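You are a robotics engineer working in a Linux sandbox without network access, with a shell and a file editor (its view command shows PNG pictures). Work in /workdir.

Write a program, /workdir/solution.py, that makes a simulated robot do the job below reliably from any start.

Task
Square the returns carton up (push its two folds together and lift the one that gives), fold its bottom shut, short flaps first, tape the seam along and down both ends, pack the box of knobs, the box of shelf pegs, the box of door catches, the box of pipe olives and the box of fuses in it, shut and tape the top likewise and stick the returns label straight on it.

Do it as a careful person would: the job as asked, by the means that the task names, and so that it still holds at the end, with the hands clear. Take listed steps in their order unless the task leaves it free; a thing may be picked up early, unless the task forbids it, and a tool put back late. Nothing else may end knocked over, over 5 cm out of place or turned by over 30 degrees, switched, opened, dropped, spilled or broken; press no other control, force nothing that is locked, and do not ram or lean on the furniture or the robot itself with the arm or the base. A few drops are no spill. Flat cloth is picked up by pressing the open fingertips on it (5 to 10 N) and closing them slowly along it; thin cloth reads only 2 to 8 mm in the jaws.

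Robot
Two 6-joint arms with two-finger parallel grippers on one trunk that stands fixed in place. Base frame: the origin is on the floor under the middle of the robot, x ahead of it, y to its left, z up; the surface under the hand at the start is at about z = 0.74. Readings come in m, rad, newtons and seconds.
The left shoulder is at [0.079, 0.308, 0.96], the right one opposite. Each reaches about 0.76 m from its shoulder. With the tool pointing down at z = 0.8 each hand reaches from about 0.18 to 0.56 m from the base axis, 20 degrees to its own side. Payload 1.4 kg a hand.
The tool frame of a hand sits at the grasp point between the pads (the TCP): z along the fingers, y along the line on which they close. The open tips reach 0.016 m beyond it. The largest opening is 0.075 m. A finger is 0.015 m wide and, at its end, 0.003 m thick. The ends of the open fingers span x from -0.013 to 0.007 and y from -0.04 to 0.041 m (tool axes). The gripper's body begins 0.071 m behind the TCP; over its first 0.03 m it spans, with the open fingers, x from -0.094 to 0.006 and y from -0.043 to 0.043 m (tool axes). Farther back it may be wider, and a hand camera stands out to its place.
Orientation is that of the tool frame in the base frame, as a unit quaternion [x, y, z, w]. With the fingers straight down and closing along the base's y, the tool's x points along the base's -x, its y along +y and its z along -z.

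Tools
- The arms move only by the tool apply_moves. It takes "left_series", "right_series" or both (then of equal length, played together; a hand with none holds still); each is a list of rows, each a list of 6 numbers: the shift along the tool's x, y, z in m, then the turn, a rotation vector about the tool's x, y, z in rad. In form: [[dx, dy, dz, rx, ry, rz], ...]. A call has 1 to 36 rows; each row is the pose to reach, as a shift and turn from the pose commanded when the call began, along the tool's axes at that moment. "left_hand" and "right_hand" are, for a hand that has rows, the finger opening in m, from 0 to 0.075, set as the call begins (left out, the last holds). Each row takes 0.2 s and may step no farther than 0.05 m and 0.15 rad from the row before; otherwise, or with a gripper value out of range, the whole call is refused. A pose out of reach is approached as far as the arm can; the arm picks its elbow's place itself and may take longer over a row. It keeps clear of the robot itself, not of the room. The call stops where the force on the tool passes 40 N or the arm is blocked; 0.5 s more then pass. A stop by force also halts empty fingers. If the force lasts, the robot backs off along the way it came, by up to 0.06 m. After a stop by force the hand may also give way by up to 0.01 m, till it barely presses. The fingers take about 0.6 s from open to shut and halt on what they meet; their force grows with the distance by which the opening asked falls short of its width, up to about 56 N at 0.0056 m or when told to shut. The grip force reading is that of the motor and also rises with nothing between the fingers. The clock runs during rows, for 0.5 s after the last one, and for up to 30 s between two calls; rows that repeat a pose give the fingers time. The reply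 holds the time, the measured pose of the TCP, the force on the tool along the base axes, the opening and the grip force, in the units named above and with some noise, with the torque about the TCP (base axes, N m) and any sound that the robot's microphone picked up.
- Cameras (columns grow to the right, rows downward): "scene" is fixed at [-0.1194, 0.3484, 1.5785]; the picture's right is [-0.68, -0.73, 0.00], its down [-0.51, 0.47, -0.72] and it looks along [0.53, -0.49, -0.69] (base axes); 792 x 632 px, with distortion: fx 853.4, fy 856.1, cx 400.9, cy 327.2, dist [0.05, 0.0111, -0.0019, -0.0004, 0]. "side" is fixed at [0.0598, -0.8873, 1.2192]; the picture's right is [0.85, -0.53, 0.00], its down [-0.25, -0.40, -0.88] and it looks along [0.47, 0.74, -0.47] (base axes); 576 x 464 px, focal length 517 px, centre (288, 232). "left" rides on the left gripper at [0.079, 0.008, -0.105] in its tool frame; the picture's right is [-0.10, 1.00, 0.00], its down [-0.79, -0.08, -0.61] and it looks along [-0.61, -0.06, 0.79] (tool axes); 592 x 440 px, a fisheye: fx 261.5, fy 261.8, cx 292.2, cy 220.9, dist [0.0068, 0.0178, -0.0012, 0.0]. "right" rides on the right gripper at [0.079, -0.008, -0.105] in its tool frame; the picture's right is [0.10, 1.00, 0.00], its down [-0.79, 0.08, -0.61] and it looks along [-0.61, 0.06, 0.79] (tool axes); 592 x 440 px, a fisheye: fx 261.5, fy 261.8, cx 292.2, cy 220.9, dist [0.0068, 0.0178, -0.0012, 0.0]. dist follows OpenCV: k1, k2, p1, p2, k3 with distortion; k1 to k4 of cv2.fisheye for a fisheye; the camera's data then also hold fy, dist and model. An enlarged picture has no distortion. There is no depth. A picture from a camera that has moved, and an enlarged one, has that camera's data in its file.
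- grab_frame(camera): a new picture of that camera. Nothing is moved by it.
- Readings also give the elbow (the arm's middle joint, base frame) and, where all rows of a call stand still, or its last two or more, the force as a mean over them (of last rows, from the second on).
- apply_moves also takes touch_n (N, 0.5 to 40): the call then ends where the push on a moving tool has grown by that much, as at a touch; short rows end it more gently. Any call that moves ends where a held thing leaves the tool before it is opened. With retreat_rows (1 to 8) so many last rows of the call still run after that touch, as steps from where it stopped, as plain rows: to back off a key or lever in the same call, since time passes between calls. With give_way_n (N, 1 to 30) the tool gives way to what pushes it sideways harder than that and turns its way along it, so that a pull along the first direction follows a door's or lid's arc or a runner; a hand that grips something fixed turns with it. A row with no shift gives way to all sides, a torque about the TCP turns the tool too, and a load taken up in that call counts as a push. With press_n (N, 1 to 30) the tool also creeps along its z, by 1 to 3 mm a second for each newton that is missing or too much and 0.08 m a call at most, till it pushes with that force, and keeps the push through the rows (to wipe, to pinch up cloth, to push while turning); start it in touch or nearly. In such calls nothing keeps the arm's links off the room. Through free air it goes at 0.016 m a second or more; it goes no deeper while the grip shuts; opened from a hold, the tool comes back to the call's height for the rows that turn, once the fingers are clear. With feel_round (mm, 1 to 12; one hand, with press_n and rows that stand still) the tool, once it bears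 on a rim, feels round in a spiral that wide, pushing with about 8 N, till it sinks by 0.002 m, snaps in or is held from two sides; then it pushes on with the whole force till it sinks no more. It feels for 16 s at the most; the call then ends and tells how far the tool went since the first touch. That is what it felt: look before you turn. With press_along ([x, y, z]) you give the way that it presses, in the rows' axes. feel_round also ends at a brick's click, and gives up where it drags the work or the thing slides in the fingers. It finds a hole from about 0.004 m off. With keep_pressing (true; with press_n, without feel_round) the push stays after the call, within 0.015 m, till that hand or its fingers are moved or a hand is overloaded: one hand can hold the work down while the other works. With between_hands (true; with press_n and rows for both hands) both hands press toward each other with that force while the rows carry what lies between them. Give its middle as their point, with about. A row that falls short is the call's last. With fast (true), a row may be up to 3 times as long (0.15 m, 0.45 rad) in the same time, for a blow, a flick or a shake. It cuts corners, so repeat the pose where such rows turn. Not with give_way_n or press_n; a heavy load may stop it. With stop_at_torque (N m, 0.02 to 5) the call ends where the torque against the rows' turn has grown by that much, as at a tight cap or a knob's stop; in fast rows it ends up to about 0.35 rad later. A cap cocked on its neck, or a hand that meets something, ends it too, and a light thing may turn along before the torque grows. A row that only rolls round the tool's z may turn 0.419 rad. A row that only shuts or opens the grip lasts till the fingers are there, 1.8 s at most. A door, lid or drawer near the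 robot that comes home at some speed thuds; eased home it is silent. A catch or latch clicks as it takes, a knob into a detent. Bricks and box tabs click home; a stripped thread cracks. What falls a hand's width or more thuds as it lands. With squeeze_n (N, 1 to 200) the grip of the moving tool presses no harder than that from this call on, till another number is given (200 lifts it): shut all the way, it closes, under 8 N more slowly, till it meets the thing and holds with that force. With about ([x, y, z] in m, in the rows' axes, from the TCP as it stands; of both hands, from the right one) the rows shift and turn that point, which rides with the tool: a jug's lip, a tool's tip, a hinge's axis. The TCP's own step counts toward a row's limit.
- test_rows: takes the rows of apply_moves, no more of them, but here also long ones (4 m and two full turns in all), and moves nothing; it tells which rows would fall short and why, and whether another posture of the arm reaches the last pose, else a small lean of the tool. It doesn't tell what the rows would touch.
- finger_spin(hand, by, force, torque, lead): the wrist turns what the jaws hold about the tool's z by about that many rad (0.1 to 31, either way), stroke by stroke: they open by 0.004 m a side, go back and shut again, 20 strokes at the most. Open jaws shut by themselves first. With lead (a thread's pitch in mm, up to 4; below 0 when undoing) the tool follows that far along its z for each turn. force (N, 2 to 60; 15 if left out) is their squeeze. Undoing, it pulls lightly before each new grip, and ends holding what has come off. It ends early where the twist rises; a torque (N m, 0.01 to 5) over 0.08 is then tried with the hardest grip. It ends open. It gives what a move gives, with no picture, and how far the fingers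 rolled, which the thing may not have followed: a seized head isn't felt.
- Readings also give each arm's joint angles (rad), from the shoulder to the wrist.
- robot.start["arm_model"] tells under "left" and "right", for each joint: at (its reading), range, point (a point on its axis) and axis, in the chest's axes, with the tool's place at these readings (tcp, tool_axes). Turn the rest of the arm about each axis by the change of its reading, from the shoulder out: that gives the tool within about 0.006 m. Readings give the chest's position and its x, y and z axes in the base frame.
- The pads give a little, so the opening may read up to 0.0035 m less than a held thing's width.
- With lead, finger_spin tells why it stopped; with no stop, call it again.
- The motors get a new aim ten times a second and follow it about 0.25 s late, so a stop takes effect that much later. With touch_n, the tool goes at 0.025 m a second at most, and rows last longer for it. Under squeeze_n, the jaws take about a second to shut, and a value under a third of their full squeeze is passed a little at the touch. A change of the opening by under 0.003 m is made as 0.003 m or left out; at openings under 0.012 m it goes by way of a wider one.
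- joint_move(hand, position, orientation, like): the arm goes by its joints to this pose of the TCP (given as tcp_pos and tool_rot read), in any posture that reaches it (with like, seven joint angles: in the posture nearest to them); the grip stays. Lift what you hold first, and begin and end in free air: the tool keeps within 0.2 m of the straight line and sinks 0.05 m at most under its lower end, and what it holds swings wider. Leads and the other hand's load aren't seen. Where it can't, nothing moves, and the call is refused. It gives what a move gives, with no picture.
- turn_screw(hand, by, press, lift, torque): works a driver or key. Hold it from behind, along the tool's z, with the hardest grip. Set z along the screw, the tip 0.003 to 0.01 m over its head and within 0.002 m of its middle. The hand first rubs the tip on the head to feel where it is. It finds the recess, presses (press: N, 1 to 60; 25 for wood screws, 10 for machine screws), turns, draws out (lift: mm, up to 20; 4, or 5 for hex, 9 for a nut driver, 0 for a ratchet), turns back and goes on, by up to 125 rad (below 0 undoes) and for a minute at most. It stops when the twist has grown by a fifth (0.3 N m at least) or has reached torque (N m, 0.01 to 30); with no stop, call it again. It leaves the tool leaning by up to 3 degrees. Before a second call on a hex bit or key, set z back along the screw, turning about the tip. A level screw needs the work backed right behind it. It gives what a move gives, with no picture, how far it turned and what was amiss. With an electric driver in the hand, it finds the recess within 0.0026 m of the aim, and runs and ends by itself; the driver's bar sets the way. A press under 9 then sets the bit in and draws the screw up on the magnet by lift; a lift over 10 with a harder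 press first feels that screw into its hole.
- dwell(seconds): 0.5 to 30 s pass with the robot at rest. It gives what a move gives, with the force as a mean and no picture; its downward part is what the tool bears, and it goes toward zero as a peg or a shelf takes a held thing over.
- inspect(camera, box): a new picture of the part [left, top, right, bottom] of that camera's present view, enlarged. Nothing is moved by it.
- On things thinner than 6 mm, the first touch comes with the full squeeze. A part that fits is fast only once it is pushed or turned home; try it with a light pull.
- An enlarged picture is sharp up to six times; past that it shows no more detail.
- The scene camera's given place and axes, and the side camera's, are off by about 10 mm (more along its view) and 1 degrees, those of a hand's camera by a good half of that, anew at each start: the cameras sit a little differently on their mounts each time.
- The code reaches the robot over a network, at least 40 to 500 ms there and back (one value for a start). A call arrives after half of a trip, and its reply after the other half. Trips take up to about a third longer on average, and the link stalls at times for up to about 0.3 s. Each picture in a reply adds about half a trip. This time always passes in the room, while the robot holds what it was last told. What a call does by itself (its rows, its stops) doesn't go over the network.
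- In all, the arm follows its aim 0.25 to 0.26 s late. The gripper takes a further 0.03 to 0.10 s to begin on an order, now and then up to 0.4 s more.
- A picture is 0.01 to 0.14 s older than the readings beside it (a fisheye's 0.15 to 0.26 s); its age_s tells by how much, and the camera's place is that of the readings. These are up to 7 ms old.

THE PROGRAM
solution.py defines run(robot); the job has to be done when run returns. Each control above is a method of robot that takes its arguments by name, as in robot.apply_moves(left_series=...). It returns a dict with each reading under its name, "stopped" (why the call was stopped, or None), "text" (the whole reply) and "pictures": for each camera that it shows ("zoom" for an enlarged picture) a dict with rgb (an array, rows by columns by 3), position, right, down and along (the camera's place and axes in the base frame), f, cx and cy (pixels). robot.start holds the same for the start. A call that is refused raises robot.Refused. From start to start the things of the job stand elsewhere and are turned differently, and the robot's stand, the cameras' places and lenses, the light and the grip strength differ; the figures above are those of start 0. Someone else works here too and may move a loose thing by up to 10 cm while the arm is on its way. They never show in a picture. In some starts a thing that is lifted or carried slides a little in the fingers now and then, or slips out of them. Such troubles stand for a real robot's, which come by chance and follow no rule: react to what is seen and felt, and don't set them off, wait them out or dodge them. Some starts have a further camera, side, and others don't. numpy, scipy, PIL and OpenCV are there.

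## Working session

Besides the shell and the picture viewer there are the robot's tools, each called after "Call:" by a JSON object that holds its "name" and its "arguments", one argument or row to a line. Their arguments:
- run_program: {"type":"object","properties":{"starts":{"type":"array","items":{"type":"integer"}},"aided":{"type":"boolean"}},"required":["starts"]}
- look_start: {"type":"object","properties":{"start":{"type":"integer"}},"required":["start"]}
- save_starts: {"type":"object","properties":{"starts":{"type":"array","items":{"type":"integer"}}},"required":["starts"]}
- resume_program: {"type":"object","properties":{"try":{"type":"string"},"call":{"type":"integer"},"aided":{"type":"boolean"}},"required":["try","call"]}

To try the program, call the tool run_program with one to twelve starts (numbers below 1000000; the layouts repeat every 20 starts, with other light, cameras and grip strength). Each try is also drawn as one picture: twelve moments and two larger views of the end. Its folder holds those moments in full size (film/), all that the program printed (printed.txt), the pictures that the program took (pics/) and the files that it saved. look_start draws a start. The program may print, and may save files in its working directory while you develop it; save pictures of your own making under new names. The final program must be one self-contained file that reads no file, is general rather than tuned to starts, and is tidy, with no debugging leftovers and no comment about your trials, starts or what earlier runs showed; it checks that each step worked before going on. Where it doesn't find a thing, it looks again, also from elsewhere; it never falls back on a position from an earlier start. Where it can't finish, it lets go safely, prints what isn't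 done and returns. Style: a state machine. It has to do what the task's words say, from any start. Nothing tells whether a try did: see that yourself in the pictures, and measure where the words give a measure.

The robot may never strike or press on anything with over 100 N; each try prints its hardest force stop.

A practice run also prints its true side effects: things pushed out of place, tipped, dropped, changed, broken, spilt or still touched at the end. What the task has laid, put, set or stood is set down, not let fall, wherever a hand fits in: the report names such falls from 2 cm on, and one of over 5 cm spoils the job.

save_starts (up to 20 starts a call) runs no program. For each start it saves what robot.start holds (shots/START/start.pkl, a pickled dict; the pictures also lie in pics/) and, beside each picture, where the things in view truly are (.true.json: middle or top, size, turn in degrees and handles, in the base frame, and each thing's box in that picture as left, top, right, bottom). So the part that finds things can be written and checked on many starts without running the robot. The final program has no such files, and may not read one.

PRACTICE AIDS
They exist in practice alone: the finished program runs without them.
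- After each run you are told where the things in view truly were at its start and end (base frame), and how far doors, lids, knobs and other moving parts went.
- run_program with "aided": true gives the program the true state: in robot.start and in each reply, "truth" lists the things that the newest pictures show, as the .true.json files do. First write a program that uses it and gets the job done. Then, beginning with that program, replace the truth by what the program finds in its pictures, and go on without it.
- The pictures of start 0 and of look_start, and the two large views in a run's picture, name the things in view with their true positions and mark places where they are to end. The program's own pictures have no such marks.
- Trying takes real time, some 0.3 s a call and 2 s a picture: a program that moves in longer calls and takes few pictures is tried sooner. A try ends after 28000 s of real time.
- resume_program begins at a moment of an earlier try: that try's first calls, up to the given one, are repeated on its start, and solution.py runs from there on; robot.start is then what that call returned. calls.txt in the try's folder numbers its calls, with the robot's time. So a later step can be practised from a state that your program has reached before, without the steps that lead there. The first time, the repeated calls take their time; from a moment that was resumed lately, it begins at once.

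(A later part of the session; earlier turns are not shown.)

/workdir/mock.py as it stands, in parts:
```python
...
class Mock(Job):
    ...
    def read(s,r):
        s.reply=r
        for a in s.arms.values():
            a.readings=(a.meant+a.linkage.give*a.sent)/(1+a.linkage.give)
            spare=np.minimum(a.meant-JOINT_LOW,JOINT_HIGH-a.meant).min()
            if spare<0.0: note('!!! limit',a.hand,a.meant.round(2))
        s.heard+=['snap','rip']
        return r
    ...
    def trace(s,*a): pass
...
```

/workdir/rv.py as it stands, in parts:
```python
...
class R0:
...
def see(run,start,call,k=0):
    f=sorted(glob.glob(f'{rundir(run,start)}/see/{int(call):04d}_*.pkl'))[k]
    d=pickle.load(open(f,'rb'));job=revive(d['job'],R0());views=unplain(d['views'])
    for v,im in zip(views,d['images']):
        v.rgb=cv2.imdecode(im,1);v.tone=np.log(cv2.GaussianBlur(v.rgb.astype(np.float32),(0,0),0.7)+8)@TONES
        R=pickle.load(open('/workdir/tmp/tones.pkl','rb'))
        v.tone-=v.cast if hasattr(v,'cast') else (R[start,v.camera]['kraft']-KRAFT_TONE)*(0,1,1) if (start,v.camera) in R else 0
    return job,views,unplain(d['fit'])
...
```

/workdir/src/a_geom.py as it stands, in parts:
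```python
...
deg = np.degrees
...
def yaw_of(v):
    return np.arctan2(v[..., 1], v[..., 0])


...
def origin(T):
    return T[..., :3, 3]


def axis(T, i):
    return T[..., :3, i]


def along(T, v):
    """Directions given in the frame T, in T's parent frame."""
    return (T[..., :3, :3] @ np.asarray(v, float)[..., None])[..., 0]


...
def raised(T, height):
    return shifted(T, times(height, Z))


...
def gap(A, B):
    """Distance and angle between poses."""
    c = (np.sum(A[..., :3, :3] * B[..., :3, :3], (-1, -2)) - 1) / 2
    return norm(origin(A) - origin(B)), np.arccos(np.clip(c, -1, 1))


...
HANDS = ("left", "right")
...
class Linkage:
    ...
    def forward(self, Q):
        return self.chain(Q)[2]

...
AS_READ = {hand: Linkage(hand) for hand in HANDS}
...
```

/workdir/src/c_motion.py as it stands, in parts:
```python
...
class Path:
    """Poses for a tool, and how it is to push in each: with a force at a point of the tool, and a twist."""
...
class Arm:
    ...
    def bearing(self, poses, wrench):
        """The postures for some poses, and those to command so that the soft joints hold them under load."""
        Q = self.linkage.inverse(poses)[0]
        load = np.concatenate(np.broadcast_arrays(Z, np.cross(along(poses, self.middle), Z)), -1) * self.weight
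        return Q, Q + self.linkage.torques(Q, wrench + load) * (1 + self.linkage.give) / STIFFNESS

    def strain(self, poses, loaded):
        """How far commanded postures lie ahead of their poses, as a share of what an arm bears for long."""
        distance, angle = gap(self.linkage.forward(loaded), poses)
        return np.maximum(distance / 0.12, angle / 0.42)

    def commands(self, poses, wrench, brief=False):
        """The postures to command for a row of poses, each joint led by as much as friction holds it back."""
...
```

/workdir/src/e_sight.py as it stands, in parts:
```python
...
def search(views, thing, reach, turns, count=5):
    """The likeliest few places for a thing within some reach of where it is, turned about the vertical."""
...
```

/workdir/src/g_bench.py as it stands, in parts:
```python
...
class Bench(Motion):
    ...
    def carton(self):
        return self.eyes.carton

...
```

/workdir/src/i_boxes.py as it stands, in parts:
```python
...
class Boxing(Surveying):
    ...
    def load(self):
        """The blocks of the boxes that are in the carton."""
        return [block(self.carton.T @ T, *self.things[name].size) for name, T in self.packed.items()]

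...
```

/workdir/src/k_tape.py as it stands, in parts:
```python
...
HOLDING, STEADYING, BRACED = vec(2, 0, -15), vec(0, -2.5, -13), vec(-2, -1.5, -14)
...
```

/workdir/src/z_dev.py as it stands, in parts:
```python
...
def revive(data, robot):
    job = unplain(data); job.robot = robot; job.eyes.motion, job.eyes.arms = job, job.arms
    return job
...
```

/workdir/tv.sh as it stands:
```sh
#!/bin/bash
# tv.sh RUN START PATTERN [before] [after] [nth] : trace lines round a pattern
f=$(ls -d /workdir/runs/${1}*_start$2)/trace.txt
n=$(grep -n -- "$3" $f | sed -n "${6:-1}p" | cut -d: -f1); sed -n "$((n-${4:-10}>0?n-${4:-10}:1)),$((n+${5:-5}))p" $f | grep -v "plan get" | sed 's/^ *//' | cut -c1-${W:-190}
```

```bash
cd /workdir; S='s/share \([0-9.]*\).* p \[\(.*\)\] wall.*yaw \(.*\) up/\1 [\2] yaw \3/'; W=300 ./tv.sh 063 179 "!!! TROUBLE" 7 0 4 | sed "$S" | cut -c1-230; echo; W=300 ./tv.sh 063 179 "!!! TROUBLE" 12 0 5 | sed "$S" | cut -c1-210; echo;  W=300 ./tv.sh 063 179 "!!! TROUBLE" 50 0 6 | sed "$S" | cut -c1-180
```

```text
roller [-101.    0.   62.] 8 False
[742] t=997.5 r p=[329,58,1005] e=[1,-3,1] a=1 F=[1,-3,3] w=22/53
roller [-113.    1.   62.] 8 False
[743] t=998.8 r p=[329,57,1004] e=[1,-1,1] a=1 F=[1,2,-3] w=22/53
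[744] t=1000.8 r p=[297,107,984] e=[1,0,5] a=2 F=[0,-1,-4] w=22/53
[745] t=1003.0 l p=[454,-16,914] e=[2,0,-1] a=1 F=[0,0,-1] w=0
no way left [ 0.45 -0.02  0.91] [ 0.46 -0.05  0.89] other [0.3  0.11 0.98] [] [0.028, -0.0]
!!! TROUBLE TOP_TAPE an arm finds no free way

[829] t=1114.8 l p=[447,-18,913] e=[-2,0,-4] a=1 F=[-1,0,-2] w=0
[830] t=1119.7 l p=[448,-28,923] e=[0,0,0] a=0 F=[0,1,2] w=0
[831] t=1121.5 l p=[457,-48,887] e=[1,2,1] a=0 F=[-1,0,1] w=0
see watch [834] sc+si+le 0.96 [ 0.45  -0.15   0.793] yaw -57.5 1.00 corner 91 flaps [90, 90, 90, 90] TRUE [0.521, -0.101, 0.792] yaw -57.0 tilt 90 ltf=90 ftf=90 lw=89 btf=90 fbf=90 rtf=90 bw=91
[835] t=1125.0 l p=[457,-50,856] e=[2,1,5] a=0 F=[1,4,16] w=0
[836] t=1126.1 r p=[290,103,964] e=[-2,0,7] a=3 F=[0,-1,-3] w=22/53
[837] t=1127.1 r p=[292,103,956] e=[0,-1,-1] a=1 F=[-1,-2,-4] w=22/53
[838] t=1128.3 r p=[300,89,952] e=[-2,1,-6] a=1 F=[1,4,-5] w=22/53
roller [-133.   -1.   30.] 0 False
[839] t=1129.4 l p=[458,-50,855] e=[2,1,5] a=1 F=[-1,2,18] w=0 r p=[300,90,952] e=[0,-2,-5] a=1 F=[-2,0,-5] w=22/53
roller [-133.   -1.   31.] 0 False
[840] t=1130.9 l p=[460,-54,864] e=[5,-3,14] a=4 F=[0,0,0] w=0 r p=[297,100,945] e=[-3,8,-12] a=5 F=[0,0,-2] w=22/53 | stopped: stopped in row 2 (left hand): the arm was blocked (hand on something outside); the
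!!! TROUBLE TOP_TAPE stopped in row 2 (left hand): the arm was blocked (hand on something outside)

[872] t=1169.2 r p=[492,-627,798] e=[0,2,-8] a=1 q=0.82/0.84 F=[2,-2,-1] w=54
[873] t=1170.2 r p=[491,-627,804] e=[-1,2,-2] a=1 q=0.83/0.84 F=[2,-2,0] w=54
[874] t=1171.5 r p=[501,-624,776] e=[2,1,9] a=1 F=[0,-1,0] w=54
[875] t=1172.5 r p=[497,-622,761] e=[-1,3,-6] a=1 F=[-3,3,0] w=54
[876] t=1173.5 r p=[501,-627,767] e=[2,-2,0] a=1 q=0.83/0.85 F=[-2,2,1] w=54
[877] t=1175.0 r p=[501,-627,767] e=[3,-2,0] a=1 q=0.83/0.85 F=[0,-1,0] w=22/53
[878] t=1176.2 r p=[489,-628,806] e=[-2,2,-10] a=1 q=0.81/0.79 F=[2,-2,-6] w=22/53
taping [105] [30] 0.016 | 0.021 [-0.07  0.  ] [ 0.42 -0.   -0.91] | 0.010 [-0.1    0.064] [ 0.72 -0.45 -0.53] | 0.002 [-0.07   0.048] [ 0.62 -0.25 -0.74]
plan tape the carton where it stands: 0.0077 (1 of 1)
[879] t=1181.4 r p=[579,-421,951] e=[0,0,0] a=0 F=[4,-2,-4] w=19/54
[880] t=1183.0 r p=[585,-362,954] e=[-3,-1,-14] a=3 F=[3,-2,-4] w=15/53
[881] t=1184.9 l p=[404,-75,934] e=[-5,9,2] a=1 F=[-4,2,-1] w=75
see watch [884] sc+si+le 0.95 [ 0.45  -0.149  0.793] yaw -57.7 1.00 corner 91 flaps [90, 90, 90, 91] TRUE [0.521, -0.101, 0.792] yaw -57.0 tilt 90 ltf=90 ftf=90 btf=90 lw=89 bw=91 
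[885] t=1186.4 l p=[409,-81,932] e=[-1,3,7] a=1 F=[0,-1,1] w=75
[886] t=1187.4 l p=[406,-82,912] e=[-3,3,-14] a=2 F=[-2,3,-1] w=75
[887] t=1188.5 l p=[409,-84,916] e=[-1,1,-10] a=1 F=[-1,-1,-1] w=75
[888] t=1189.5 l p=[411,-85,923] e=[1,-1,-3] a=0 q=0.84/0.81 F=[-1,0,-1] w=75
[889] t=1193.0 l p=[401,-77,863] e=[-9,7,3] a=4 F=[-2,3,22] w=75
see watch [892] sc+si+le 0.93 [ 0.45  -0.15   0.793] yaw -57.6 1.00 corner 91 flaps [90, 89, 90, 91] TRUE [0.521, -0.101, 0.792] yaw -57.0 tilt 90 ltf=90 lw=89 ftf=90 btf=90 bw=91 
hold aside 0.0031
[893] t=1195.4 l p=[404,-81,862] e=[-6,3,2] a=2 F=[-3,5,18] w=34
see gauge [897] sc+si+le+ri share 0.09 m 0.09 n 248 0.04/0.15/0.05 p [ 0.581 -0.36   0.902] yaw 124.2
roller in hand off by [ 0.5  1.3 -5.2]
see watch [901] sc+si+le+ri 0.89 [ 0.45  -0.15   0.793] yaw -57.7 1.00 corner 91 flaps [90, 89, 90, 90] TRUE [0.521, -0.101, 0.792] yaw -57.0 tilt 90 ltf=90 lw=89 ftf=90 btf=90 lbf
[902] t=1198.4 r p=[573,-344,957] e=[-3,-3,-12] a=3 F=[4,-2,-4] w=15/53
[903] t=1199.4 r p=[576,-340,972] e=[0,1,4] a=0 F=[1,-2,-4] w=15/53
[904] t=1200.5 r p=[574,-340,968] e=[-2,1,-1] a=0 F=[0,-1,-4] w=15/53
[905] t=1201.9 r p=[565,-324,969] e=[-2,3,1] a=0 F=[2,0,-4] w=15/53
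roller [126.  -1.   1.] 0 False
[906] t=1203.2 l p=[404,-81,862] e=[-5,3,2] a=2 F=[-2,2,20] w=34/3 r p=[554,-302,965] e=[-11,21,-4] a=6 F=[5,-1,-5] w=15/53
roller [86. -4.  6.] 0 False
[907] t=1205.0 r p=[574,-340,979] e=[-1,2,5] a=0 F=[-3,2,-4] w=15/53
see watch [910] sc+si+le 0.91 [ 0.45  -0.15   0.793] yaw -57.7 1.00 corner 91 flaps [90, 89, 90, 90] TRUE [0.521, -0.101, 0.792] yaw -57.0 tilt 90 ltf=90 lw=89 ftf=90 btf=90 bw=91 
[911] t=1206.6 r p=[576,-340,975] e=[0,1,7] a=1 F=[0,-1,-3] w=15/53
[912] t=1207.7 r p=[575,-342,967] e=[0,0,-1] a=0 F=[0,1,-4] w=15/53
[913] t=1208.9 r p=[568,-327,960] e=[2,0,-8] a=1 F=[3,0,-3] w=15/53
roller [129.  -0.  -7.] 0 False
[914] t=1210.1 l p=[404,-81,862] e=[-5,3,2] a=2 F=[-2,2,19] w=34/4 r p=[557,-306,957] e=[-9,20,-11] a=7 F=[4,0,-5] w=15/53
roller [90. -4. -0.] 0 False
[915] t=1212.2 r p=[576,-343,965] e=[0,-1,-3] a=0 F=[-4,1,-4] w=15/53
see watch [918] sc+si+le 0.90 [ 0.45  -0.15   0.793] yaw -57.7 1.00 corner 91 flaps [90, 88, 90, 90] TRUE [0.521, -0.101, 0.792] yaw -57.0 tilt 90 ltf=90 lw=89 ftf=90 btf=90 bw=91 
[919] t=1214.0 r p=[575,-343,966] e=[-1,-2,-3] a=0 F=[0,0,-4] w=15/53
[920] t=1215.1 r p=[575,-340,966] e=[0,1,-3] a=1 F=[-2,0,-5] w=15/54
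[921] t=1216.1 r p=[576,-342,967] e=[1,-1,-1] a=0 F=[-2,2,-5] w=15/53
[922] t=1217.3 r p=[565,-324,966] e=[-1,2,-3] a=1 F=[3,-2,-4] w=15/53
roller [125.  -2.  -2.] 0 False
[923] t=1218.6 l p=[405,-81,862] e=[-5,3,3] a=2 F=[-2,4,20] w=34 r p=[554,-301,961] e=[-9,22,-7] a=7 F=[4,0,-5] w=15/53
roller [82. -4.  4.] 0 False
[924] t=1220.9 r p=[574,-341,974] e=[-1,0,2] a=1 F=[-4,2,-4] w=15/52
see watch [927] sc+si+le 0.91 [ 0.45  -0.15   0.793] yaw -57.7 1.00 corner 91 flaps [90, 88, 90, 90] TRUE [0.521, -0.101, 0.792] yaw -57.0 tilt 90 ltf=90 lw=89 ftf=90 btf=90 bw=91 
!!! TROUBLE TOP_TAPE the roller doesn't stay on the carton's end
```

```bash
cd /workdir; grep -h "see gauge" runs/06[23]*/trace.txt | awk '{print $6}' | sort -n | tr '\n' ' '; echo; grep -h "roller in hand" runs/06[23]*/trace.txt | sed 's/.*by//' | tr -d '\n' | tr -s ' ' | cut -c1-900; echo; sed -n '838,842p' runs/063_start179/calls.txt | cut -c1-200; cat > tmp/v.py <<'E'
from rv import *
import re
for d in sorted(glob.glob('runs/063_start*')):
    s=int(d.split('start')[1]);T=open(d+'/trace.txt').read()
    f=sorted(glob.glob(d+'/cp_*'))[-1];job=revive(pickle.load(open(f,'rb'))['job'],R0())
    print(s,T.count('was blocked')//2,[job.arms[h].linkage.give[[0,3]].round(2) for h in HANDS])
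E
./py tmp/v.py; grep -H "was blocked" runs/05[89]*/trace.txt runs/06*/trace.txt | grep '!!!' | cut -c6-110
```

```text
share share share share share share share share share 0.09 0.33 0.43 0.58 0.61 0.61 0.63 0.63 0.64 0.67 0.70 0.70 0.71 0.72 0.73 0.74 0.75 0.76 0.77 0.78 0.84 0.86 0.87 0.87 0.88 0.89 0.89 0.89 0.89 0.89 0.90 0.90 0.91 0.91 0.92 0.92 0.92 0.93 0.93 0.94 
 [3.1 1.8 4.9] [1. 1.4 1.7] [2.3 0.8 1.7] [ 1.5 0.9 -1.1] [2.7 1.4 5.2] [1.9 1.7 5.7] [1.2 1.2 1.1] [-0.3 1.8 0.3] [0.4 0. 0.8] [-1.2 2.1 0.7] [0.6 1.7 0.7] [ 0.6 0.1 -0.6] [1.5 2.7 4.6] [1.7 2.8 9.1] [1.3 2.6 0.8] [1.7 2.7 3.5] [-0.7 1.6 4.3] [1.5 1.5 9.7] [0. 1.9 4.2] [1.5 1.7 5.6] [-0.4 -0.3 19.1] [0.3 2.2 4.1] [ 1.5 1.8 -3.1] [2.6 1.2 5.4] [1.8 1.6 3.4] [ 0. 1.7 -0.1] [ 0.6 1.7 -2.2] [-0.2 1.8 3.5] [-0.2 2.3 -3.4] [ 0.2 1.9 -0.4] [1.9 2.7 5.5] [0.4 3.1 5.1] [-0.2 1.6 -7.3] [2.6 2.9 2.5] [2.7 3.6 5.8] [ 2.8 3.7 -9.1] [ 1.4 1.5 10.6] [ 2.7 2. 13.3] [4.4 2.1 4.8] [ 0.5 1.3 -5.2]

838 1128.3 s apply_moves
839 1129.4 s apply_moves
840 1130.9 s apply_moves
841 1131.8 s joint_move
842 1132.6 s joint_move
141 0 [array([0.09, 0.05]), array([0.05, 0.13])]
146 0 [array([0.11, 0.08]), array([0.08, 0.09])]
150 0 [array([0.11, 0.1 ]), array([0.07, 0.08])]
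152 0 [array([0.09, 0.03]), array([0.07, 0.1 ])]
155 0 [array([0.09, 0.02]), array([0.08, 0.08])]
157 0 [array([0.06, 0.1 ]), array([0.08, 0.11])]
160 0 [array([0.09, 0.07]), array([0.07, 0.08])]
165 2 [array([0.11, 0.05]), array([0.04, 0.04])]
169 0 [array([0.08, 0.04]), array([0.08, 0.12])]
176 0 [array([0.09, 0.06]), array([0.09, 0.08])]
178 0 [array([0.07, 0.07]), array([0.08, 0.08])]
179 4 [array([0.09, 0.05]), array([0.1 , 0.08])]
061_start61/trace.txt:!!! TROUBLE TURN stopped in row 16 (left hand): the arm was blocked (hand on someth
062_start134/trace.txt:!!! TROUBLE TOP_SHORT stopped in row 1 (left hand): the arm was blocked (hand on s
063_start165/trace.txt:!!! TROUBLE BOTTOM_LONG stopped in row 2 (left hand): the arm was blocked (hand on
063_start165/trace.txt:!!! TROUBLE TOP_SHORT stopped in row 2 (left hand): the arm was blocked (hand on s
063_start179/trace.txt:!!! TROUBLE BOTTOM_LONG stopped in row 4 (left hand): the arm was blocked (hand on
063_start179/trace.txt:!!! TROUBLE TOP_SHORT stopped in row 3 (left hand): the arm was blocked (hand on s
063_start179/trace.txt:!!! TROUBLE TOP_LONG stopped in row 4 (left hand): the arm was blocked (hand on so
063_start179/trace.txt:!!! TROUBLE TOP_TAPE stopped in row 2 (left hand): the arm was blocked (hand on so
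```

```bash
cd /workdir; cat > tmp/v.py <<'E'
from rv import *
import re
for d in sorted(glob.glob('runs/063_start*')):
    s=int(d.split('start')[1]);L=open(d+'/trace.txt').read().split('\n')
    for i,l in enumerate(L):
        m=re.match(r'\s*see watch \[(\d+)\] (sc\+le|sc\+si\+le)\S* ',l)
        if m and re.search(r'l p=.*F=\[.*,(1[2-9]|2\d)\] w=0',L[i+1]) :
            job,_,_=see('063',s,m.group(1));A=job.arms['left']
            T=raised(A.goal,-0.035);behind='r p' in L[i+2] and 'roller' not in L[i+3][:12]
            w=Path(T,along(job.carton.T,BRACED if behind else STEADYING)).wrench
            Q,lo=A.bearing(T[None],w);st=A.strain(T[None],lo)[0];sent=A.commands(T[None],w)[0]
            read=(Q[0]+A.linkage.give*sent)/(1+A.linkage.give)
            dist,ang=gap(AS_READ['left'].forward(sent),AS_READ['left'].forward(read))
            print(s,m.group(1),int(behind),f'strain {st:.2f} d {dist:.3f} a {ang:.2f}',(sent-read).round(2),'BLOCKED' if any('blocked' in x for x in L[i:i+12]) else '',re.search(r'e=.*F=\S*',L[i+1]).group(0))
E
./py tmp/v.py
```

```text
141 306 0 strain 0.69 d 0.083 a 0.24 [-0.01  0.09  0.06  0.1  -0.12  0.05]  e=[-2,-3,0] a=0 F=[2,0,14]
141 320 1 strain 0.79 d 0.096 a 0.30 [-0.01  0.09  0.07  0.14 -0.14  0.05]  e=[-3,-2,2] a=1 F=[0,2,15]
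141 721 0 strain 0.70 d 0.085 a 0.25 [-0.01  0.09  0.06  0.12 -0.1   0.04]  e=[0,-3,2] a=1 F=[3,1,13]
141 735 1 strain 0.98 d 0.119 a 0.40 [-0.01  0.1   0.08  0.21 -0.09 -0.01]  e=[-11,-9,5] a=3 F=[0,0,15]
146 283 0 strain 0.65 d 0.077 a 0.22 [-0.01  0.08  0.06  0.06 -0.16  0.04]  e=[-3,-2,5] a=1 F=[2,-1,14]
146 297 1 strain 0.77 d 0.093 a 0.30 [-0.01  0.09  0.07  0.12 -0.16  0.02]  e=[-3,-3,8] a=1 F=[2,1,16]
146 638 0 strain 0.78 d 0.092 a 0.28 [-0.01  0.09  0.06  0.11 -0.16  0.03]  e=[-4,-3,9] a=1 F=[0,1,17]
146 652 0 strain 0.90 d 0.109 a 0.35 [-0.02  0.09  0.07  0.18 -0.06 -0.01]  e=[-16,-10,8] a=4 F=[-2,1,15]
146 736 0 strain 0.76 d 0.091 a 0.29 [-0.01  0.09  0.06  0.11 -0.13 -0.01]  e=[-10,-5,7] a=3 F=[0,0,16]
146 809 0 strain 0.76 d 0.091 a 0.29 [-0.01  0.09  0.06  0.11 -0.13 -0.01]  e=[-10,-6,7] a=3 F=[0,0,16]
150 248 0 strain 0.69 d 0.081 a 0.22 [-0.01  0.08  0.06  0.07 -0.15  0.05]  e=[-3,-2,2] a=1 F=[0,1,14]
150 262 1 strain 0.78 d 0.094 a 0.28 [-0.01  0.09  0.07  0.11 -0.15  0.05]  e=[-3,-3,5] a=1 F=[4,0,16]
150 598 0 strain 0.79 d 0.093 a 0.27 [-0.02  0.09  0.06  0.13 -0.09  0.04]  e=[-2,-4,5] a=0 F=[2,1,15]
150 612 1 strain 0.81 d 0.096 a 0.28 [-0.01  0.1   0.07  0.1  -0.16  0.04]  e=[-1,-2,4] a=0 F=[4,2,16]
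150 693 0 strain 0.76 d 0.088 a 0.24 [-0.02  0.09  0.06  0.08 -0.14  0.04]  e=[-1,-4,5] a=1 F=[3,2,15]
150 707 1 strain 0.81 d 0.096 a 0.28 [-0.01  0.1   0.07  0.1  -0.16  0.04]  e=[0,-2,5] a=0 F=[1,3,15]
160 304 0 strain 0.65 d 0.078 a 0.23 [-0.01  0.07  0.05 -0.03 -0.22  0.03]  e=[-3,-2,8] a=1 F=[2,-1,17]
160 398 0 strain 0.62 d 0.075 a 0.24 [-0.01  0.07  0.05  0.02 -0.2   0.  ]  e=[-5,-2,4] a=1 F=[1,0,15]
160 413 1 strain 0.69 d 0.083 a 0.26 [-0.01  0.08  0.07  0.09 -0.16  0.05]  e=[-2,0,2] a=0 F=[1,2,14]
160 826 0 strain 0.72 d 0.086 a 0.23 [-0.01  0.09  0.06  0.07 -0.14  0.04]  e=[0,-2,4] a=1 F=[2,1,14]
160 841 1 strain 0.80 d 0.097 a 0.28 [-0.01  0.1   0.07  0.09 -0.18  0.05]  e=[1,-1,3] a=1 F=[4,2,16]
165 305 0 strain 0.61 d 0.074 a 0.22 [-0.01  0.08  0.06  0.06 -0.15  0.04]  e=[-1,-2,3] a=0 F=[1,0,14]
165 320 1 strain 0.75 d 0.092 a 0.27 [-0.01  0.09  0.06  0.08 -0.19  0.05]  e=[0,-1,0] a=1 F=[1,1,14]
165 710 0 strain 0.68 d 0.081 a 0.23 [-0.01  0.09  0.05  0.06 -0.16  0.04]  e=[0,-1,3] a=1 F=[2,0,14]
165 725 1 strain 0.81 d 0.097 a 0.30 [-0.01  0.1   0.07  0.12 -0.16  0.02]  e=[0,0,5] a=1 F=[3,3,17]
169 372 0 strain 0.68 d 0.081 a 0.23 [-0.01  0.09  0.06  0.07 -0.14  0.04]  e=[0,-3,4] a=1 F=[3,-1,16]
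169 387 1 strain 0.75 d 0.091 a 0.28 [-0.01  0.09  0.07  0.1  -0.17  0.05]  e=[1,0,3] a=0 F=[1,2,15]
176 304 0 strain 0.61 d 0.074 a 0.22 [-0.01  0.08  0.06  0.06 -0.16  0.05]  e=[-2,-2,1] a=0 F=[0,0,14]
176 319 1 strain 0.72 d 0.088 a 0.27 [-0.01  0.09  0.07  0.09 -0.19  0.06]  e=[0,0,1] a=0 F=[2,1,13]
178 288 0 strain 0.67 d 0.082 a 0.25 [-0.01  0.09  0.06  0.09 -0.13  0.02]  e=[-3,-4,4] a=1 F=[3,0,15]
178 303 1 strain 0.72 d 0.089 a 0.28 [-0.01  0.09  0.07  0.09 -0.17  0.04]  e=[-2,-2,2] a=0 F=[0,2,13]
178 758 0 strain 0.75 d 0.090 a 0.24 [-0.02  0.09  0.06  0.08 -0.13  0.04]  e=[-2,-3,3] a=0 F=[3,0,14]
178 773 1 strain 0.88 d 0.106 a 0.34 [-0.01  0.1   0.07  0.12 -0.16 -0.01]  e=[-15,-10,3] a=3 F=[1,-1,14]
179 323 0 strain 0.68 d 0.082 a 0.22 [-0.01  0.09  0.06  0.06 -0.16  0.05]  e=[0,-1,0] a=0 F=[1,1,14]
179 338 1 strain 0.74 d 0.090 a 0.28 [-0.01  0.09  0.07  0.1  -0.17  0.05]  e=[0,0,2] a=0 F=[1,0,15]
179 734 0 strain 0.78 d 0.092 a 0.29 [-0.01  0.09  0.06  0.11 -0.16  0.03]  e=[0,0,8] a=1 F=[-1,3,16]
179 818 0 strain 0.78 d 0.092 a 0.29 [-0.01  0.09  0.06  0.11 -0.16  0.03]  e=[0,-2,8] a=1 F=[1,1,17]
179 834 1 strain 1.03 d 0.115 a 0.40 [-0.01  0.1   0.07  0.19 -0.12 -0.03] BLOCKED e=[2,1,5] a=0 F=[1,4,16]
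```

```bash
cd /workdir; sed -n '125,261p' src/i_boxes.py
```

```text
    def make_room(self, zone, opened, but=()):
        """Moves the boxes out of some blocks, to where they can be taken while the open carton stands as given."""
        def in_the_way(name):
            later = self.ranks(name, self.things[name].T[None], but=["carton", *BOXES], solid=opened.blocks())
            return off_blocks(spread(self.room[name]), zone).min() < 0.004 or not later[0]

        stuck = []
        for _ in range(3 * len(BOXES)):
            waiting = [name for name in self.loose_boxes() if name not in but and in_the_way(name)]
            if not waiting:
                return
            for margin, name in [(margin, name) for margin in (0.028, 0.016) for name in waiting]:
                places = self.spots(name, margin, [name], zone)
                ranks = self.ranks(name, places, but=["carton"], solid=opened.blocks())
                plan = self.plan_shuttle(name, places, 0.01 * ranks)
                if plan[0] > 0:
                    self.shuttle(name, plan)
                    break
            else:
                far = [name for name in stuck if name in waiting and self.out_of_reach(name)]
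                if far:
                    self.sweep(far[0])
                stuck, zone = waiting, zone + [block(self.things[name].T, 0.28, 0.28, 0.2) for name in waiting]
        raise Trouble(f"there is no way to move the {waiting[0]} aside")

    def slot(self, name):
        """Where a box is to lie, in the carton's frame."""
        across, under, _ = STOWAGE[name]
        floor = BOARD / 2 - HINGE[0] + (self.things[under].size[2] if under else 0)
        return pose((0, across, floor + self.things[name].size[2] / 2))

    def load(self):
        """The blocks of the boxes that are in the carton."""
        return [block(self.carton.T @ T, *self.things[name].size) for name, T in self.packed.items()]

    def lowering(self, name, grip):
        """Rows of tool poses from over the flaps down to a box's place, and how awkward each row is."""
        across, _, lean = STOWAGE[name]
        size, slot = self.things[name].size, self.slot(name)
        half, pitch, outward = choices((0, math.pi), rad(np.linspace(-12, 12, 7)), rad([0, 8, 15]))
        sink = vec(0, 0.27, 0.55, 0.8, 1)
        lift = (size[1] * abs(math.sin(lean)) + size[0] * np.abs(np.sin(pitch))) / 2
        top = HINGE[1] + FLAP + size[2] / 2 + 0.022
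        p = vec(0, np.interp(sink, (0, 0.55, 1), (0.3, 0.6, 1)) * across, top + sink * (origin(slot)[2] + lift - top))
        leans = lean * np.interp(sink, (0, 0.55, 1), (0, 0.45, 1)) + outward * np.interp(sink, (0, 0.55), (1, 0))
        return self.carton.T @ pose(p, rot(X, leans) @ rot(Y, pitch) @ rot(Z, half)) @ grip, (np.abs(pitch) + 0.2 * outward)[:, 0]

    def plan_packing(self, name, ways):
        """The best of some ways to take a box such that the right hand can set it in the carton, or None."""
        plans = []
        for way in ways[:16]:
            poses, awkward = self.lowering(name, way[1])
            room = self.rate("right", poses, self.things[name].size[1], gripped=self.carton.blocks(), but=["carton"])
            score = np.where(room > -0.008, way[0] + np.minimum(room, 0.005) - 0.03 * awkward + 0.1, -1)
            plans.append((score.max(), way, int(np.argmax(score)), room[np.argmax(score)]))
        plan = max(plans, key=lambda plan: plan[0], default=(-1,))
        note("  packing", name, round(plan[0], 4), plan[2:])  # DEV
        return plan[1:3] if plan[0] > 0 else None

    def relay(self, name):
        """Brings a box to where the right hand can take it upright, or at least take it at all."""
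        places = self.spots(name, 0.025, [name], [(T, half + 0.02) for T, half in self.room["carton"]])
        ranks = self.ranks(name, places)
        near = norm(origin(places) - SHOULDER["right"])
        within_reach = bool(self.ways_to_pick("right", name, ANY_LEAN))
        plan = self.plan_shuttle(name, places, (ranks > 1 + within_reach) * (0.03 * ranks - 0.05 * np.abs(near - 0.46)))
        if plan[0] > 0:
            self.shuttle(name, plan)
        else:
            self.make_room([block(self.things[name].T, 0.28, 0.28, 0.2)], self.carton, [name])
            if self.out_of_reach(name):
                self.sweep(name)

    def pack(self, name):
        """Sets one box in its place in the carton."""
        for relays in range(4):
            plan = self.plan_packing(name, self.ways_to_pick("right", name, UPRIGHT, plain=True))
            lies = inv(self.carton.T) @ self.things[name].T
            if self.over_carton(name) and (plan is None or gap(lies, self.slot(name))[0] < 0.015):
                del self.room[name]
                self.packed[name] = lies
                return
            if plan is not None:
                break
            if relays == 3:
                raise Trouble(f"the right hand can't pack the {name}")
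            self.relay(name)
        (_, grip, opening, skew), k = plan
        self.pick("right", name, grip, opening, skew)
        self.approach("right", self.lowering(name, grip)[0][k], margin=0.018)
        self.confirm_carton()
        self.check_hold("right")
        poses, width = self.lowering(name, grip)[0][k], self.things[name].size[1]
        self.move({"right": chained(poses[:-1], between(poses[-2], poses[-1], 0.6))})
        self.settle("right")
        self.move({"right": raised(poses[-1], -0.003)}, speed=0.04, hold=1)
        short = origin(self.arms["right"].now)[2] - origin(poses[-1])[2]
        note(f"  {name} short by {short:.4f}")  # DEV
        if short > 0.016:
            self.move({"right": poses[::-1]})
            raise Trouble(f"the {name} has met something in the carton")
        self.release("right", self.carton.T @ self.slot(name), width + 0.007)
        del self.room[name]
        self.packed[name] = self.slot(name)
        self.move({"right": chained(backed(poses[-1], 0.025), poses[-3::-1])})
        self.check_packed(name)

    def look_inside(self, box):
        """A view of the place in the carton where a box should lie, and what may hide it there."""
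        self.face("right", corners(box.blocks())[1::2], Z, 0.97)
        return [self.eyes.take("right")], [*self.carton.blocks(), *self.load()]

    def check_packed(self, name):
        """Sees how a box has come to lie in the carton."""
        box = self.things[name].placed(self.carton.T @ self.packed.pop(name))
        views, hiding = self.look_inside(box)
        fit = self.eyes.refine(box, views, doubt(0.005, 0.08, 0.003, 0.03), hiding, starts=(16, 1))
        self.show(f"packed {name}", views, fit)  # DEV
        self.packed[name] = inv(self.carton.T) @ (fit.thing.T if fit.share > 0.4 else box.T)
        if fit.share < 0.15:
            self.find(name)

    def over_carton(self, name, margin=0.0):
        x, y, _ = at(inv(self.carton.T), origin(self.things[name].T))
        return max(abs(x) - LENGTH / 2, abs(y) - WIDTH / 2) < margin

    def find(self, name):
        """A box that isn't seen, and was last over the open carton, has gone into it."""
        try:
            super().find(name)
            self.packed.pop(name, None)
        except Trouble:
            if name not in BOXES or self.state is not State.PACK or not self.over_carton(name, 0.03):
                raise
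            del self.room[name]
            self.packed.setdefault(name, self.slot(name))
```

```bash
cd /workdir; S='s/share \([0-9.]*\).* p \[\(.*\)\] wall.*yaw \(.*\) up/\1 [\2] yaw \3/'; for s in 178 160; do W=300 ./tv.sh 063 $s "has met something" 8 0 1 | sed "$S" | cut -c1-170; done; echo;  W=300 ./tv.sh 063 141 "!!! TROUBLE" 6 0 1 | sed "$S" | cut -c1-250; echo; grep -h "^  tape " runs/063_start150/trace.txt; grep -n "=== TOP_TAPE" runs/063_start150/trace.txt; awk '/=== TOP_TAPE/{n++} n==1&&/roller \[/{printf "%s;", $0}' runs/063_start150/trace.txt | sed 's/ *roller//g; s/ False//g; s/  */ /g'
```

```text
see watch [429] sc+si+ri 0.96 [ 0.449 -0.157  0.792] yaw -54.3 1.00 corner 90 flaps [-1, 1, 0, -1] TRUE [0.519, -0.104, 0.792] yaw -54.0 tilt 90 bw=90 lw=90 rw=90 bbf=90
[430] t=720.1 r p=[445,-154,799] e=[-2,5,8] a=0 F=[0,-1,3] w=44/13
[431] t=721.4 r p=[445,-155,798] e=[-2,4,7] a=1 F=[-2,0,6] w=44/13
[432] t=722.7 r p=[445,-155,797] e=[-2,4,7] a=2 F=[-5,0,9] w=44/12
[433] t=724.0 r p=[445,-155,798] e=[-2,4,7] a=2 F=[-5,-1,12] w=44/13
[434] t=725.7 r p=[445,-155,797] e=[-2,4,26] a=2 F=[-5,-2,20] w=44/12
shelf pegs short by 0.0227
[435] t=729.3 r p=[462,-162,957] e=[14,-4,-21] a=2 F=[-4,-1,-2] w=44/13
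!!! TROUBLE PACK the shelf pegs has met something in the carton
see watch [523] sc+si+le+ri 0.95 [ 0.453 -0.15   0.792] yaw -53.8 1.00 corner 91 flaps [-1, 1, 0, -1] TRUE [0.525, -0.096, 0.792] yaw -54.0 tilt 90 bw=91 lw=89 rw=89 bbf=
[524] t=666.9 r p=[450,-153,800] e=[-1,-1,7] a=0 F=[-2,-2,4] w=44/14
[525] t=667.9 r p=[450,-152,800] e=[-1,0,7] a=0 F=[-2,-1,6] w=44/14
[526] t=668.9 r p=[450,-152,800] e=[-1,0,7] a=0 F=[-5,-3,9] w=44/14
[527] t=669.9 r p=[450,-152,800] e=[-1,0,8] a=1 F=[-2,-2,13] w=44/14
[528] t=671.3 r p=[450,-152,800] e=[-1,0,27] a=1 F=[-4,-4,20] w=44/14
shelf pegs short by 0.0239
[529] t=674.5 r p=[464,-150,953] e=[12,2,-25] a=1 F=[0,1,-2] w=44/14
!!! TROUBLE PACK the shelf pegs has met something in the carton

[109] t=164.9 l p=[420,-212,757] e=[-1,7,0] a=2 q=0.80/0.81 F=[-4,8,7] w=0 r p=[479,-628,751] e=[-2,11,-6] a=2 F=[5,-6,-1] w=0
[110] t=167.8 l p=[420,-212,757] e=[-1,7,1] a=2 q=0.80/0.83 F=[-3,13,17] w=0 r p=[478,-629,773] e=[-5,7,-10] a=2 F=[4,-16,0] w=0
[111] t=170.7 l p=[420,-211,757] e=[0,8,1] a=3 F=[0,9,15] w=0 r p=[478,-616,813] e=[-4,6,-9] a=2 F=[1,-12,2] w=0
[112] t=172.8 l p=[420,-208,756] e=[-1,9,0] a=3 F=[0,7,10] w=0 r p=[479,-594,850] e=[-2,4,-7] a=2 F=[4,-9,2] w=0
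span 0.4139 0.3971
[113] t=177.4 l p=[421,-204,750] e=[-2,30,-19] a=7 F=[-1,2,0] w=0 r p=[465,-488,923] e=[0,-34,19] a=3 F=[-3,0,0] w=0 | stopped: stopped in row 20 (left hand): the force on the tool passed its limit at 40 N (the readings are from after the stop); the 
!!! TROUBLE SQUARE stopped in row 20 (left hand): the force on the tool passed its limit at 40 N (the readings are from after the stop)

  tape ??999999988888777777787889999999999999999999999999999???????
  tape 9999999999
  tape 9999999999
  tape 232222344567788999999999998898888888877787787888889999999999
  tape 222333467899999999999999999999999999999999999999999999999999
  tape 9999999999
  tape 9999999999
589:=== TOP_TAPE call 550 t=1041.1 real 2595
698:=== TOP_TAPE call 644 t=1207.9 real 3131
 [134. -1. -3.] 0; [135. 0. 1.] 0; [136. 1. 2.] 1; [136. -1. 32.] 2; [136. -1. 32.] 2; [111. -2. 61.] 0; [97. -1. 61.] 1; [64. -3. 62.] 2; [67. -0. 66.] 2; [21. -1. 63.] 3; [-13. -2. 63.] 4; [-56. -2. 63.] 5; [-85. -1. 63.] 6; [-98. -1. 63.] 6; [-114. 0. 64.] 7; [-134. 1. 34.] 0; [-134. 0. 36.] 0; [-134. 1. 37.] 1; [-135. 2. -0.] 3 True; [-135. 2. -0.] 0; [-134. 0. -2.] 0; [-136. 0. -0.] 0 True;
```

```bash
cd /workdir; grep -n "STOWAGE =" -B3 -A4 src/*.py | cut -c1-200; grep -n "^BOXES" -A6 src/d_things.py | cut -c1-120; cat > tmp/v.py <<'E'
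from rv import *
import re
for d in sorted(glob.glob('runs/06[23]_start*')):
    f=sorted(glob.glob(d+'/cp_*TOP_SHORT*'))
    if not f: continue
    try: job=revive(pickle.load(open(f[0],'rb'))['job'],R0())
    except Exception as e: print(d,e);continue
    print(d[5:],' '.join(f"{n[:5]}{(origin(T)*1000).round().astype(int)}{(deg(yaw_of(axis(T,0)))+90)%180-90:.0f}" for n,T in job.packed.items()),re.findall(r'short by (-?0\.\d\d\d)',''.join(l for l in open(d+'/trace.txt') if 'reach' not in l)))
E
./py tmp/v.py | sed 's/  */ /g; s/\x27//g'; grep -h "^  tape " runs/06[23]*/trace.txt | awk '{print $2}' | grep -E "[0-2]"
```

```text
src/i_boxes.py-8-
src/i_boxes.py-9-# Three boxes go side by side and two on top of them, all in the middle of the carton, where the short
src/i_boxes.py-10-# flaps don't reach. For each: its place across the carton, the box under it, and the hand's lean off the wall.
src/i_boxes.py:11:STOWAGE = {"knobs": (0.051, None, rad(12)), "shelf pegs": (-0.003, None, 0.0), "door catches": (-0.054, None, rad(-13)),
src/i_boxes.py-12-           "pipe olives": (0.044, "knobs", rad(7)), "fuses": (-0.046, "door catches", rad(-8))}
src/i_boxes.py-13-
src/i_boxes.py-14-
src/i_boxes.py-15-def box_grips(box, leans, lengthwise=False, skews=(0,), stretch=(0,)):
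199:BOXES = {"knobs": ((0.085, 0.045, 0.036), Colour((3, 5.4), (-75, -20), (0.22, 3))),
200-         "shelf pegs": ((0.07, 0.045, 0.03), Colour((3, 5.4), (120, 190), (0.24, 3))),
201-         "door catches": ((0.09, 0.04, 0.034), Colour((3.3, 5.4), (46, 64), (0.9, 3))),
202-         "pipe olives": ((0.06, 0.042, 0.032), Colour((3, 5.4), (220, 255), (0.3, 3))),
203-         "fuses": ((0.065, 0.04, 0.028), Colour((3.3, 5.4), (75, 92), (0.9, 3)))}
204-PRINT = Colour((3.9, 6), (-200, 200), (-1, 0.24))
205-WHITE = Colour((4.7, 6), (-200, 200), (-1, 0.25))
062_start103 knobs[ 1 48 -25]-1 shelf[ 2 -1 -29]-0 door [ 3 -53 -27]-2 pipe [-2 46 8]-1 fuses[ 0 -47 5]-1 [-0.001, 0.005, -0.001, 0.000, -0.004]
062_start124 knobs[ 3 46 -26]-1 shelf[ 1 -2 -31]-0 door [ 2 -54 -27]-1 pipe [ 4 45 7]-1 fuses[ 1 -46 5]0 [-0.001, 0.006, 0.000, -0.005, -0.001]
062_start128 knobs[ -3 48 -26]-0 shelf[ -1 1 -29]0 door [ -5 -51 -27]0 pipe [ 5 45 7]-0 fuses[ 0 -43 4]-0 [-0.000, 0.004, 0.000, -0.002, -0.003]
062_start131 knobs[ 5 48 -26]1 shelf[ 2 -5 -30]1 door [ 2 -58 -27]-1 pipe [ 3 44 8]-0 fuses[ 0 -47 4]-0 [-0.002, 0.005, -0.000, -0.000, -0.001]
062_start134 knobs[ 1 50 -25]-1 shelf[ 2 -2 -30]-0 door [ 1 -55 -27]-2 pipe [-3 46 9]-0 fuses[ 3 -47 9]-2 [-0.000, 0.008, -0.000, -0.001, -0.000]
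063_start141 knobs[ 1 46 -26]-0 shelf[ 3 -4 -31]1 door [ 3 -55 -27]0 pipe [-1 47 9]1 fuses[ 1 -47 4]-1 [-0.002, 0.006, -0.001, -0.002, -0.004]
063_start146 knobs[ 2 48 -26]-0 shelf[ 1 -3 -30]0 door [ 2 -52 -27]-0 pipe [ 4 47 8]-0 fuses[ 2 -45 4]0 [0.003, 0.007, -0.000, 0.003, 0.000]
063_start150 knobs[ 3 47 -26]0 shelf[ 1 -5 -31]-0 door [ 3 -55 -27]-0 pipe [ 1 45 9]-1 fuses[ 0 -47 5]0 [-0.000, 0.010, -0.000, -0.001, 0.000]
063_start160 knobs[ 2 47 -26]0 shelf[ -3 -2 -30]1 door [ 3 -54 -27]-1 pipe [-3 46 8]0 fuses[ 4 -47 4]-0 [0.000, 0.023, 0.005, -0.001, -0.000, -0.001]
063_start165 knobs[ 4 48 -26]-1 shelf[ 2 -2 -29]0 door [ 3 -54 -27]-0 pipe [-2 45 8]0 fuses[ 3 -46 4]-1 [0.000, 0.005, -0.001, -0.002, 0.003]
063_start178 knobs[ 0 44 -25]0 shelf[ 2 -3 -30]1 door [ -2 -56 -27]-1 pipe [-1 45 8]1 fuses[ 3 -47 5]0 [-0.002, 0.022, 0.005, -0.001, -0.001, -0.003]
063_start179 knobs[ -6 48 -26]-3 shelf[ -3 1 -29]0 door [ 2 -55 -27]0 pipe [ 7 44 9]-1 fuses[ -4 -45 5]-1 [-0.003, 0.005, -0.000, 0.001, -0.000]
996543333223333345567889999999999999999999999999999999999999
232222344567788999999999998898888888877787787888889999999999
222333467899999999999999999999999999999999999999999999999999
987777666666666666677778889999999999999999999999999??90?????
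```

```bash
cd /workdir; grep -H "^  squaring" runs/06[23]*/trace.txt | sed 's/runs.//; s/.trace.txt: *squaring//' ; grep -A12 "force on the tool passed" runs/063_start141/trace.txt | grep -E "see watch|===" | cut -c1-210 | head -3; grep -H "passed its limit" runs/06[123]*/trace.txt | grep '!!!' | cut -c6-100
```

```text
062_start100 0.02 [15] [0.1] [0.1] [0.] 0.045 0.024
062_start103 0.02 [15] [0.1] [0.1] [0.] 0.018 0.025
062_start106 0.02 [15] [0.1] [0.4] [0.] 0.045 0.016
062_start112 0.02 [15] [0.5] [0.1] [-0.025] 0.027 0.034
062_start113 0.02 [15] [0.1] [0.1] [0.] 0.015 0.049
062_start121 0.02 [23] [0.5] [0.55] [0.] 0.026 0.023
062_start124 0.02 [15] [0.1] [0.1] [0.] 0.029 0.026
062_start125 0.02 [15] [0.1] [0.1] [0.] 0.017 0.032
062_start128 0.1 [15] [0.5] [0.1] [-0.025] 0.02 0.012
062_start128 0.12 [15] [0.5] [0.1] [-0.025] 0.026 0.012
062_start128 0.12 [15] [0.5] [0.1] [-0.025] 0.025 0.012
062_start131 0.04 [15] [0.1] [0.1] [0.] 0.042 0.03
062_start134 0.02 [15] [0.5] [0.25] [0.] 0.021 0.021
063_start141 0.02 [23] [0.5] [0.55] [-0.025] 0.02 0.025
063_start141 0.02 [23] [0.5] [0.55] [-0.025] 0.022 0.028
063_start146 0.02 [15] [0.1] [0.55] [0.] 0.052 0.026
063_start150 0.02 [15] [0.1] [0.1] [0.] 0.019 0.021
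063_start152 0.02 [23] [0.5] [0.1] [0.] 0.014 0.016
063_start155 0.02 [15] [0.1] [0.1] [0.] 0.052 0.031
063_start157 0.08 [15] [0.5] [0.1] [0.] 0.023 0.02
063_start160 0.02 [15] [0.1] [0.1] [0.] 0.038 0.023
063_start165 0.02 [15] [0.1] [0.1] [0.] 0.021 0.032
063_start169 0.04 [15] [0.1] [0.25] [0.] 0.031 0.024
063_start176 0.02 [15] [0.5] [0.25] [-0.025] 0.03 0.015
063_start178 0.06 [15] [0.3] [0.1] [0.] 0.012 0.013
063_start179 0.02 [15] [0.5] [0.4] [-0.025] 0.013 0.019
  see watch [122] sc+le+ri share 0.39 m 0.39 n 396 0.36/0.32/0.48 p [ 0.486 -0.42   0.746] wall [ 0.476 -0.336  0.741] yaw -82.7 up 0.00 corner 2 flaps [1, 2, -2, 0] TRUE [0.481, -0.336, 0.742] yaw -82.0 tilt 0
=== CLEAR call 123 t=185.2 real 440
=== SQUARE call 123 t=185.2 real 441
062_start113/trace.txt:!!! in recovery ease_off stopped in row 3 (right hand): the force on the
062_start113/trace.txt:!!! TROUBLE PACK stopped in row 13 (right hand): the force on the tool p
062_start128/trace.txt:!!! TROUBLE SQUARE stopped in row 15 (left hand): the force on the tool 
063_start141/trace.txt:!!! TROUBLE SQUARE stopped in row 20 (left hand): the force on the tool 
```

```bash
cd /workdir; for f in runs/063*/trace.txt; do echo -n "$(basename $(dirname $f)) "; grep -A1 "  span" $f | tail -1 | cut -c1-150 | sed 's/ *\[[0-9]*\] t=[0-9.]*//'; done
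```

```text
063_start141  l p=[421,-204,750] e=[-2,30,-19] a=7 F=[-1,2,0] w=0 r p=[465,-488,923] e=[0,-34,19] a=3 F=[-3,0,0] w=0 | stopped: stopped in row 20 
063_start146  l p=[397,-90,751] e=[-11,22,-20] a=6 F=[-1,3,0] w=0 r p=[518,-324,924] e=[7,-13,20] a=5 F=[1,-2,9] w=0
063_start150  l p=[415,-54,750] e=[-5,26,-20] a=7 F=[-2,8,2] w=0 r p=[423,-316,924] e=[-1,-10,21] a=4 F=[-2,-4,12] w=0
063_start152  l p=[486,-152,750] e=[4,27,-20] a=6 F=[-5,9,4] w=0 r p=[468,-410,921] e=[-5,-7,18] a=3 F=[-2,-3,11] w=0
063_start155  l p=[357,-88,751] e=[-6,27,-20] a=7 F=[-4,11,4] w=0 r p=[387,-351,920] e=[-1,-13,17] a=4 F=[-3,-3,10] w=0
063_start157  l p=[476,-129,753] e=[18,31,-17] a=6 F=[-3,12,2] w=0 r p=[376,-381,919] e=[-4,-12,16] a=3 F=[-4,-4,10] w=0
063_start160  l p=[404,-97,751] e=[-8,25,-20] a=7 F=[-2,9,2] w=0 r p=[443,-356,923] e=[1,-11,20] a=4 F=[0,-3,12] w=0
063_start165  l p=[421,-53,754] e=[1,28,-17] a=6 F=[-2,8,2] w=0 r p=[421,-315,920] e=[-2,-9,17] a=3 F=[-3,-3,11] w=0
063_start169  l p=[444,-50,749] e=[-2,29,-22] a=7 F=[-4,9,-1] w=0 r p=[435,-317,926] e=[1,-14,23] a=4 F=[0,-2,11] w=0
063_start176  l p=[513,-77,751] e=[4,24,-18] a=6 F=[-2,8,3] w=0 r p=[461,-327,922] e=[-5,-6,19] a=2 F=[-4,-3,9] w=0
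063_start178  l p=[529,-90,753] e=[8,32,-18] a=6 F=[0,7,0] w=0 r p=[527,-360,919] e=[1,-12,16] a=3 F=[-1,-4,9] w=0
063_start179  l p=[531,-51,750] e=[6,29,-19] a=6 F=[-2,8,2] w=0 r p=[458,-316,928] e=[-9,-20,24] a=6 F=[-4,-3,12] w=0
```

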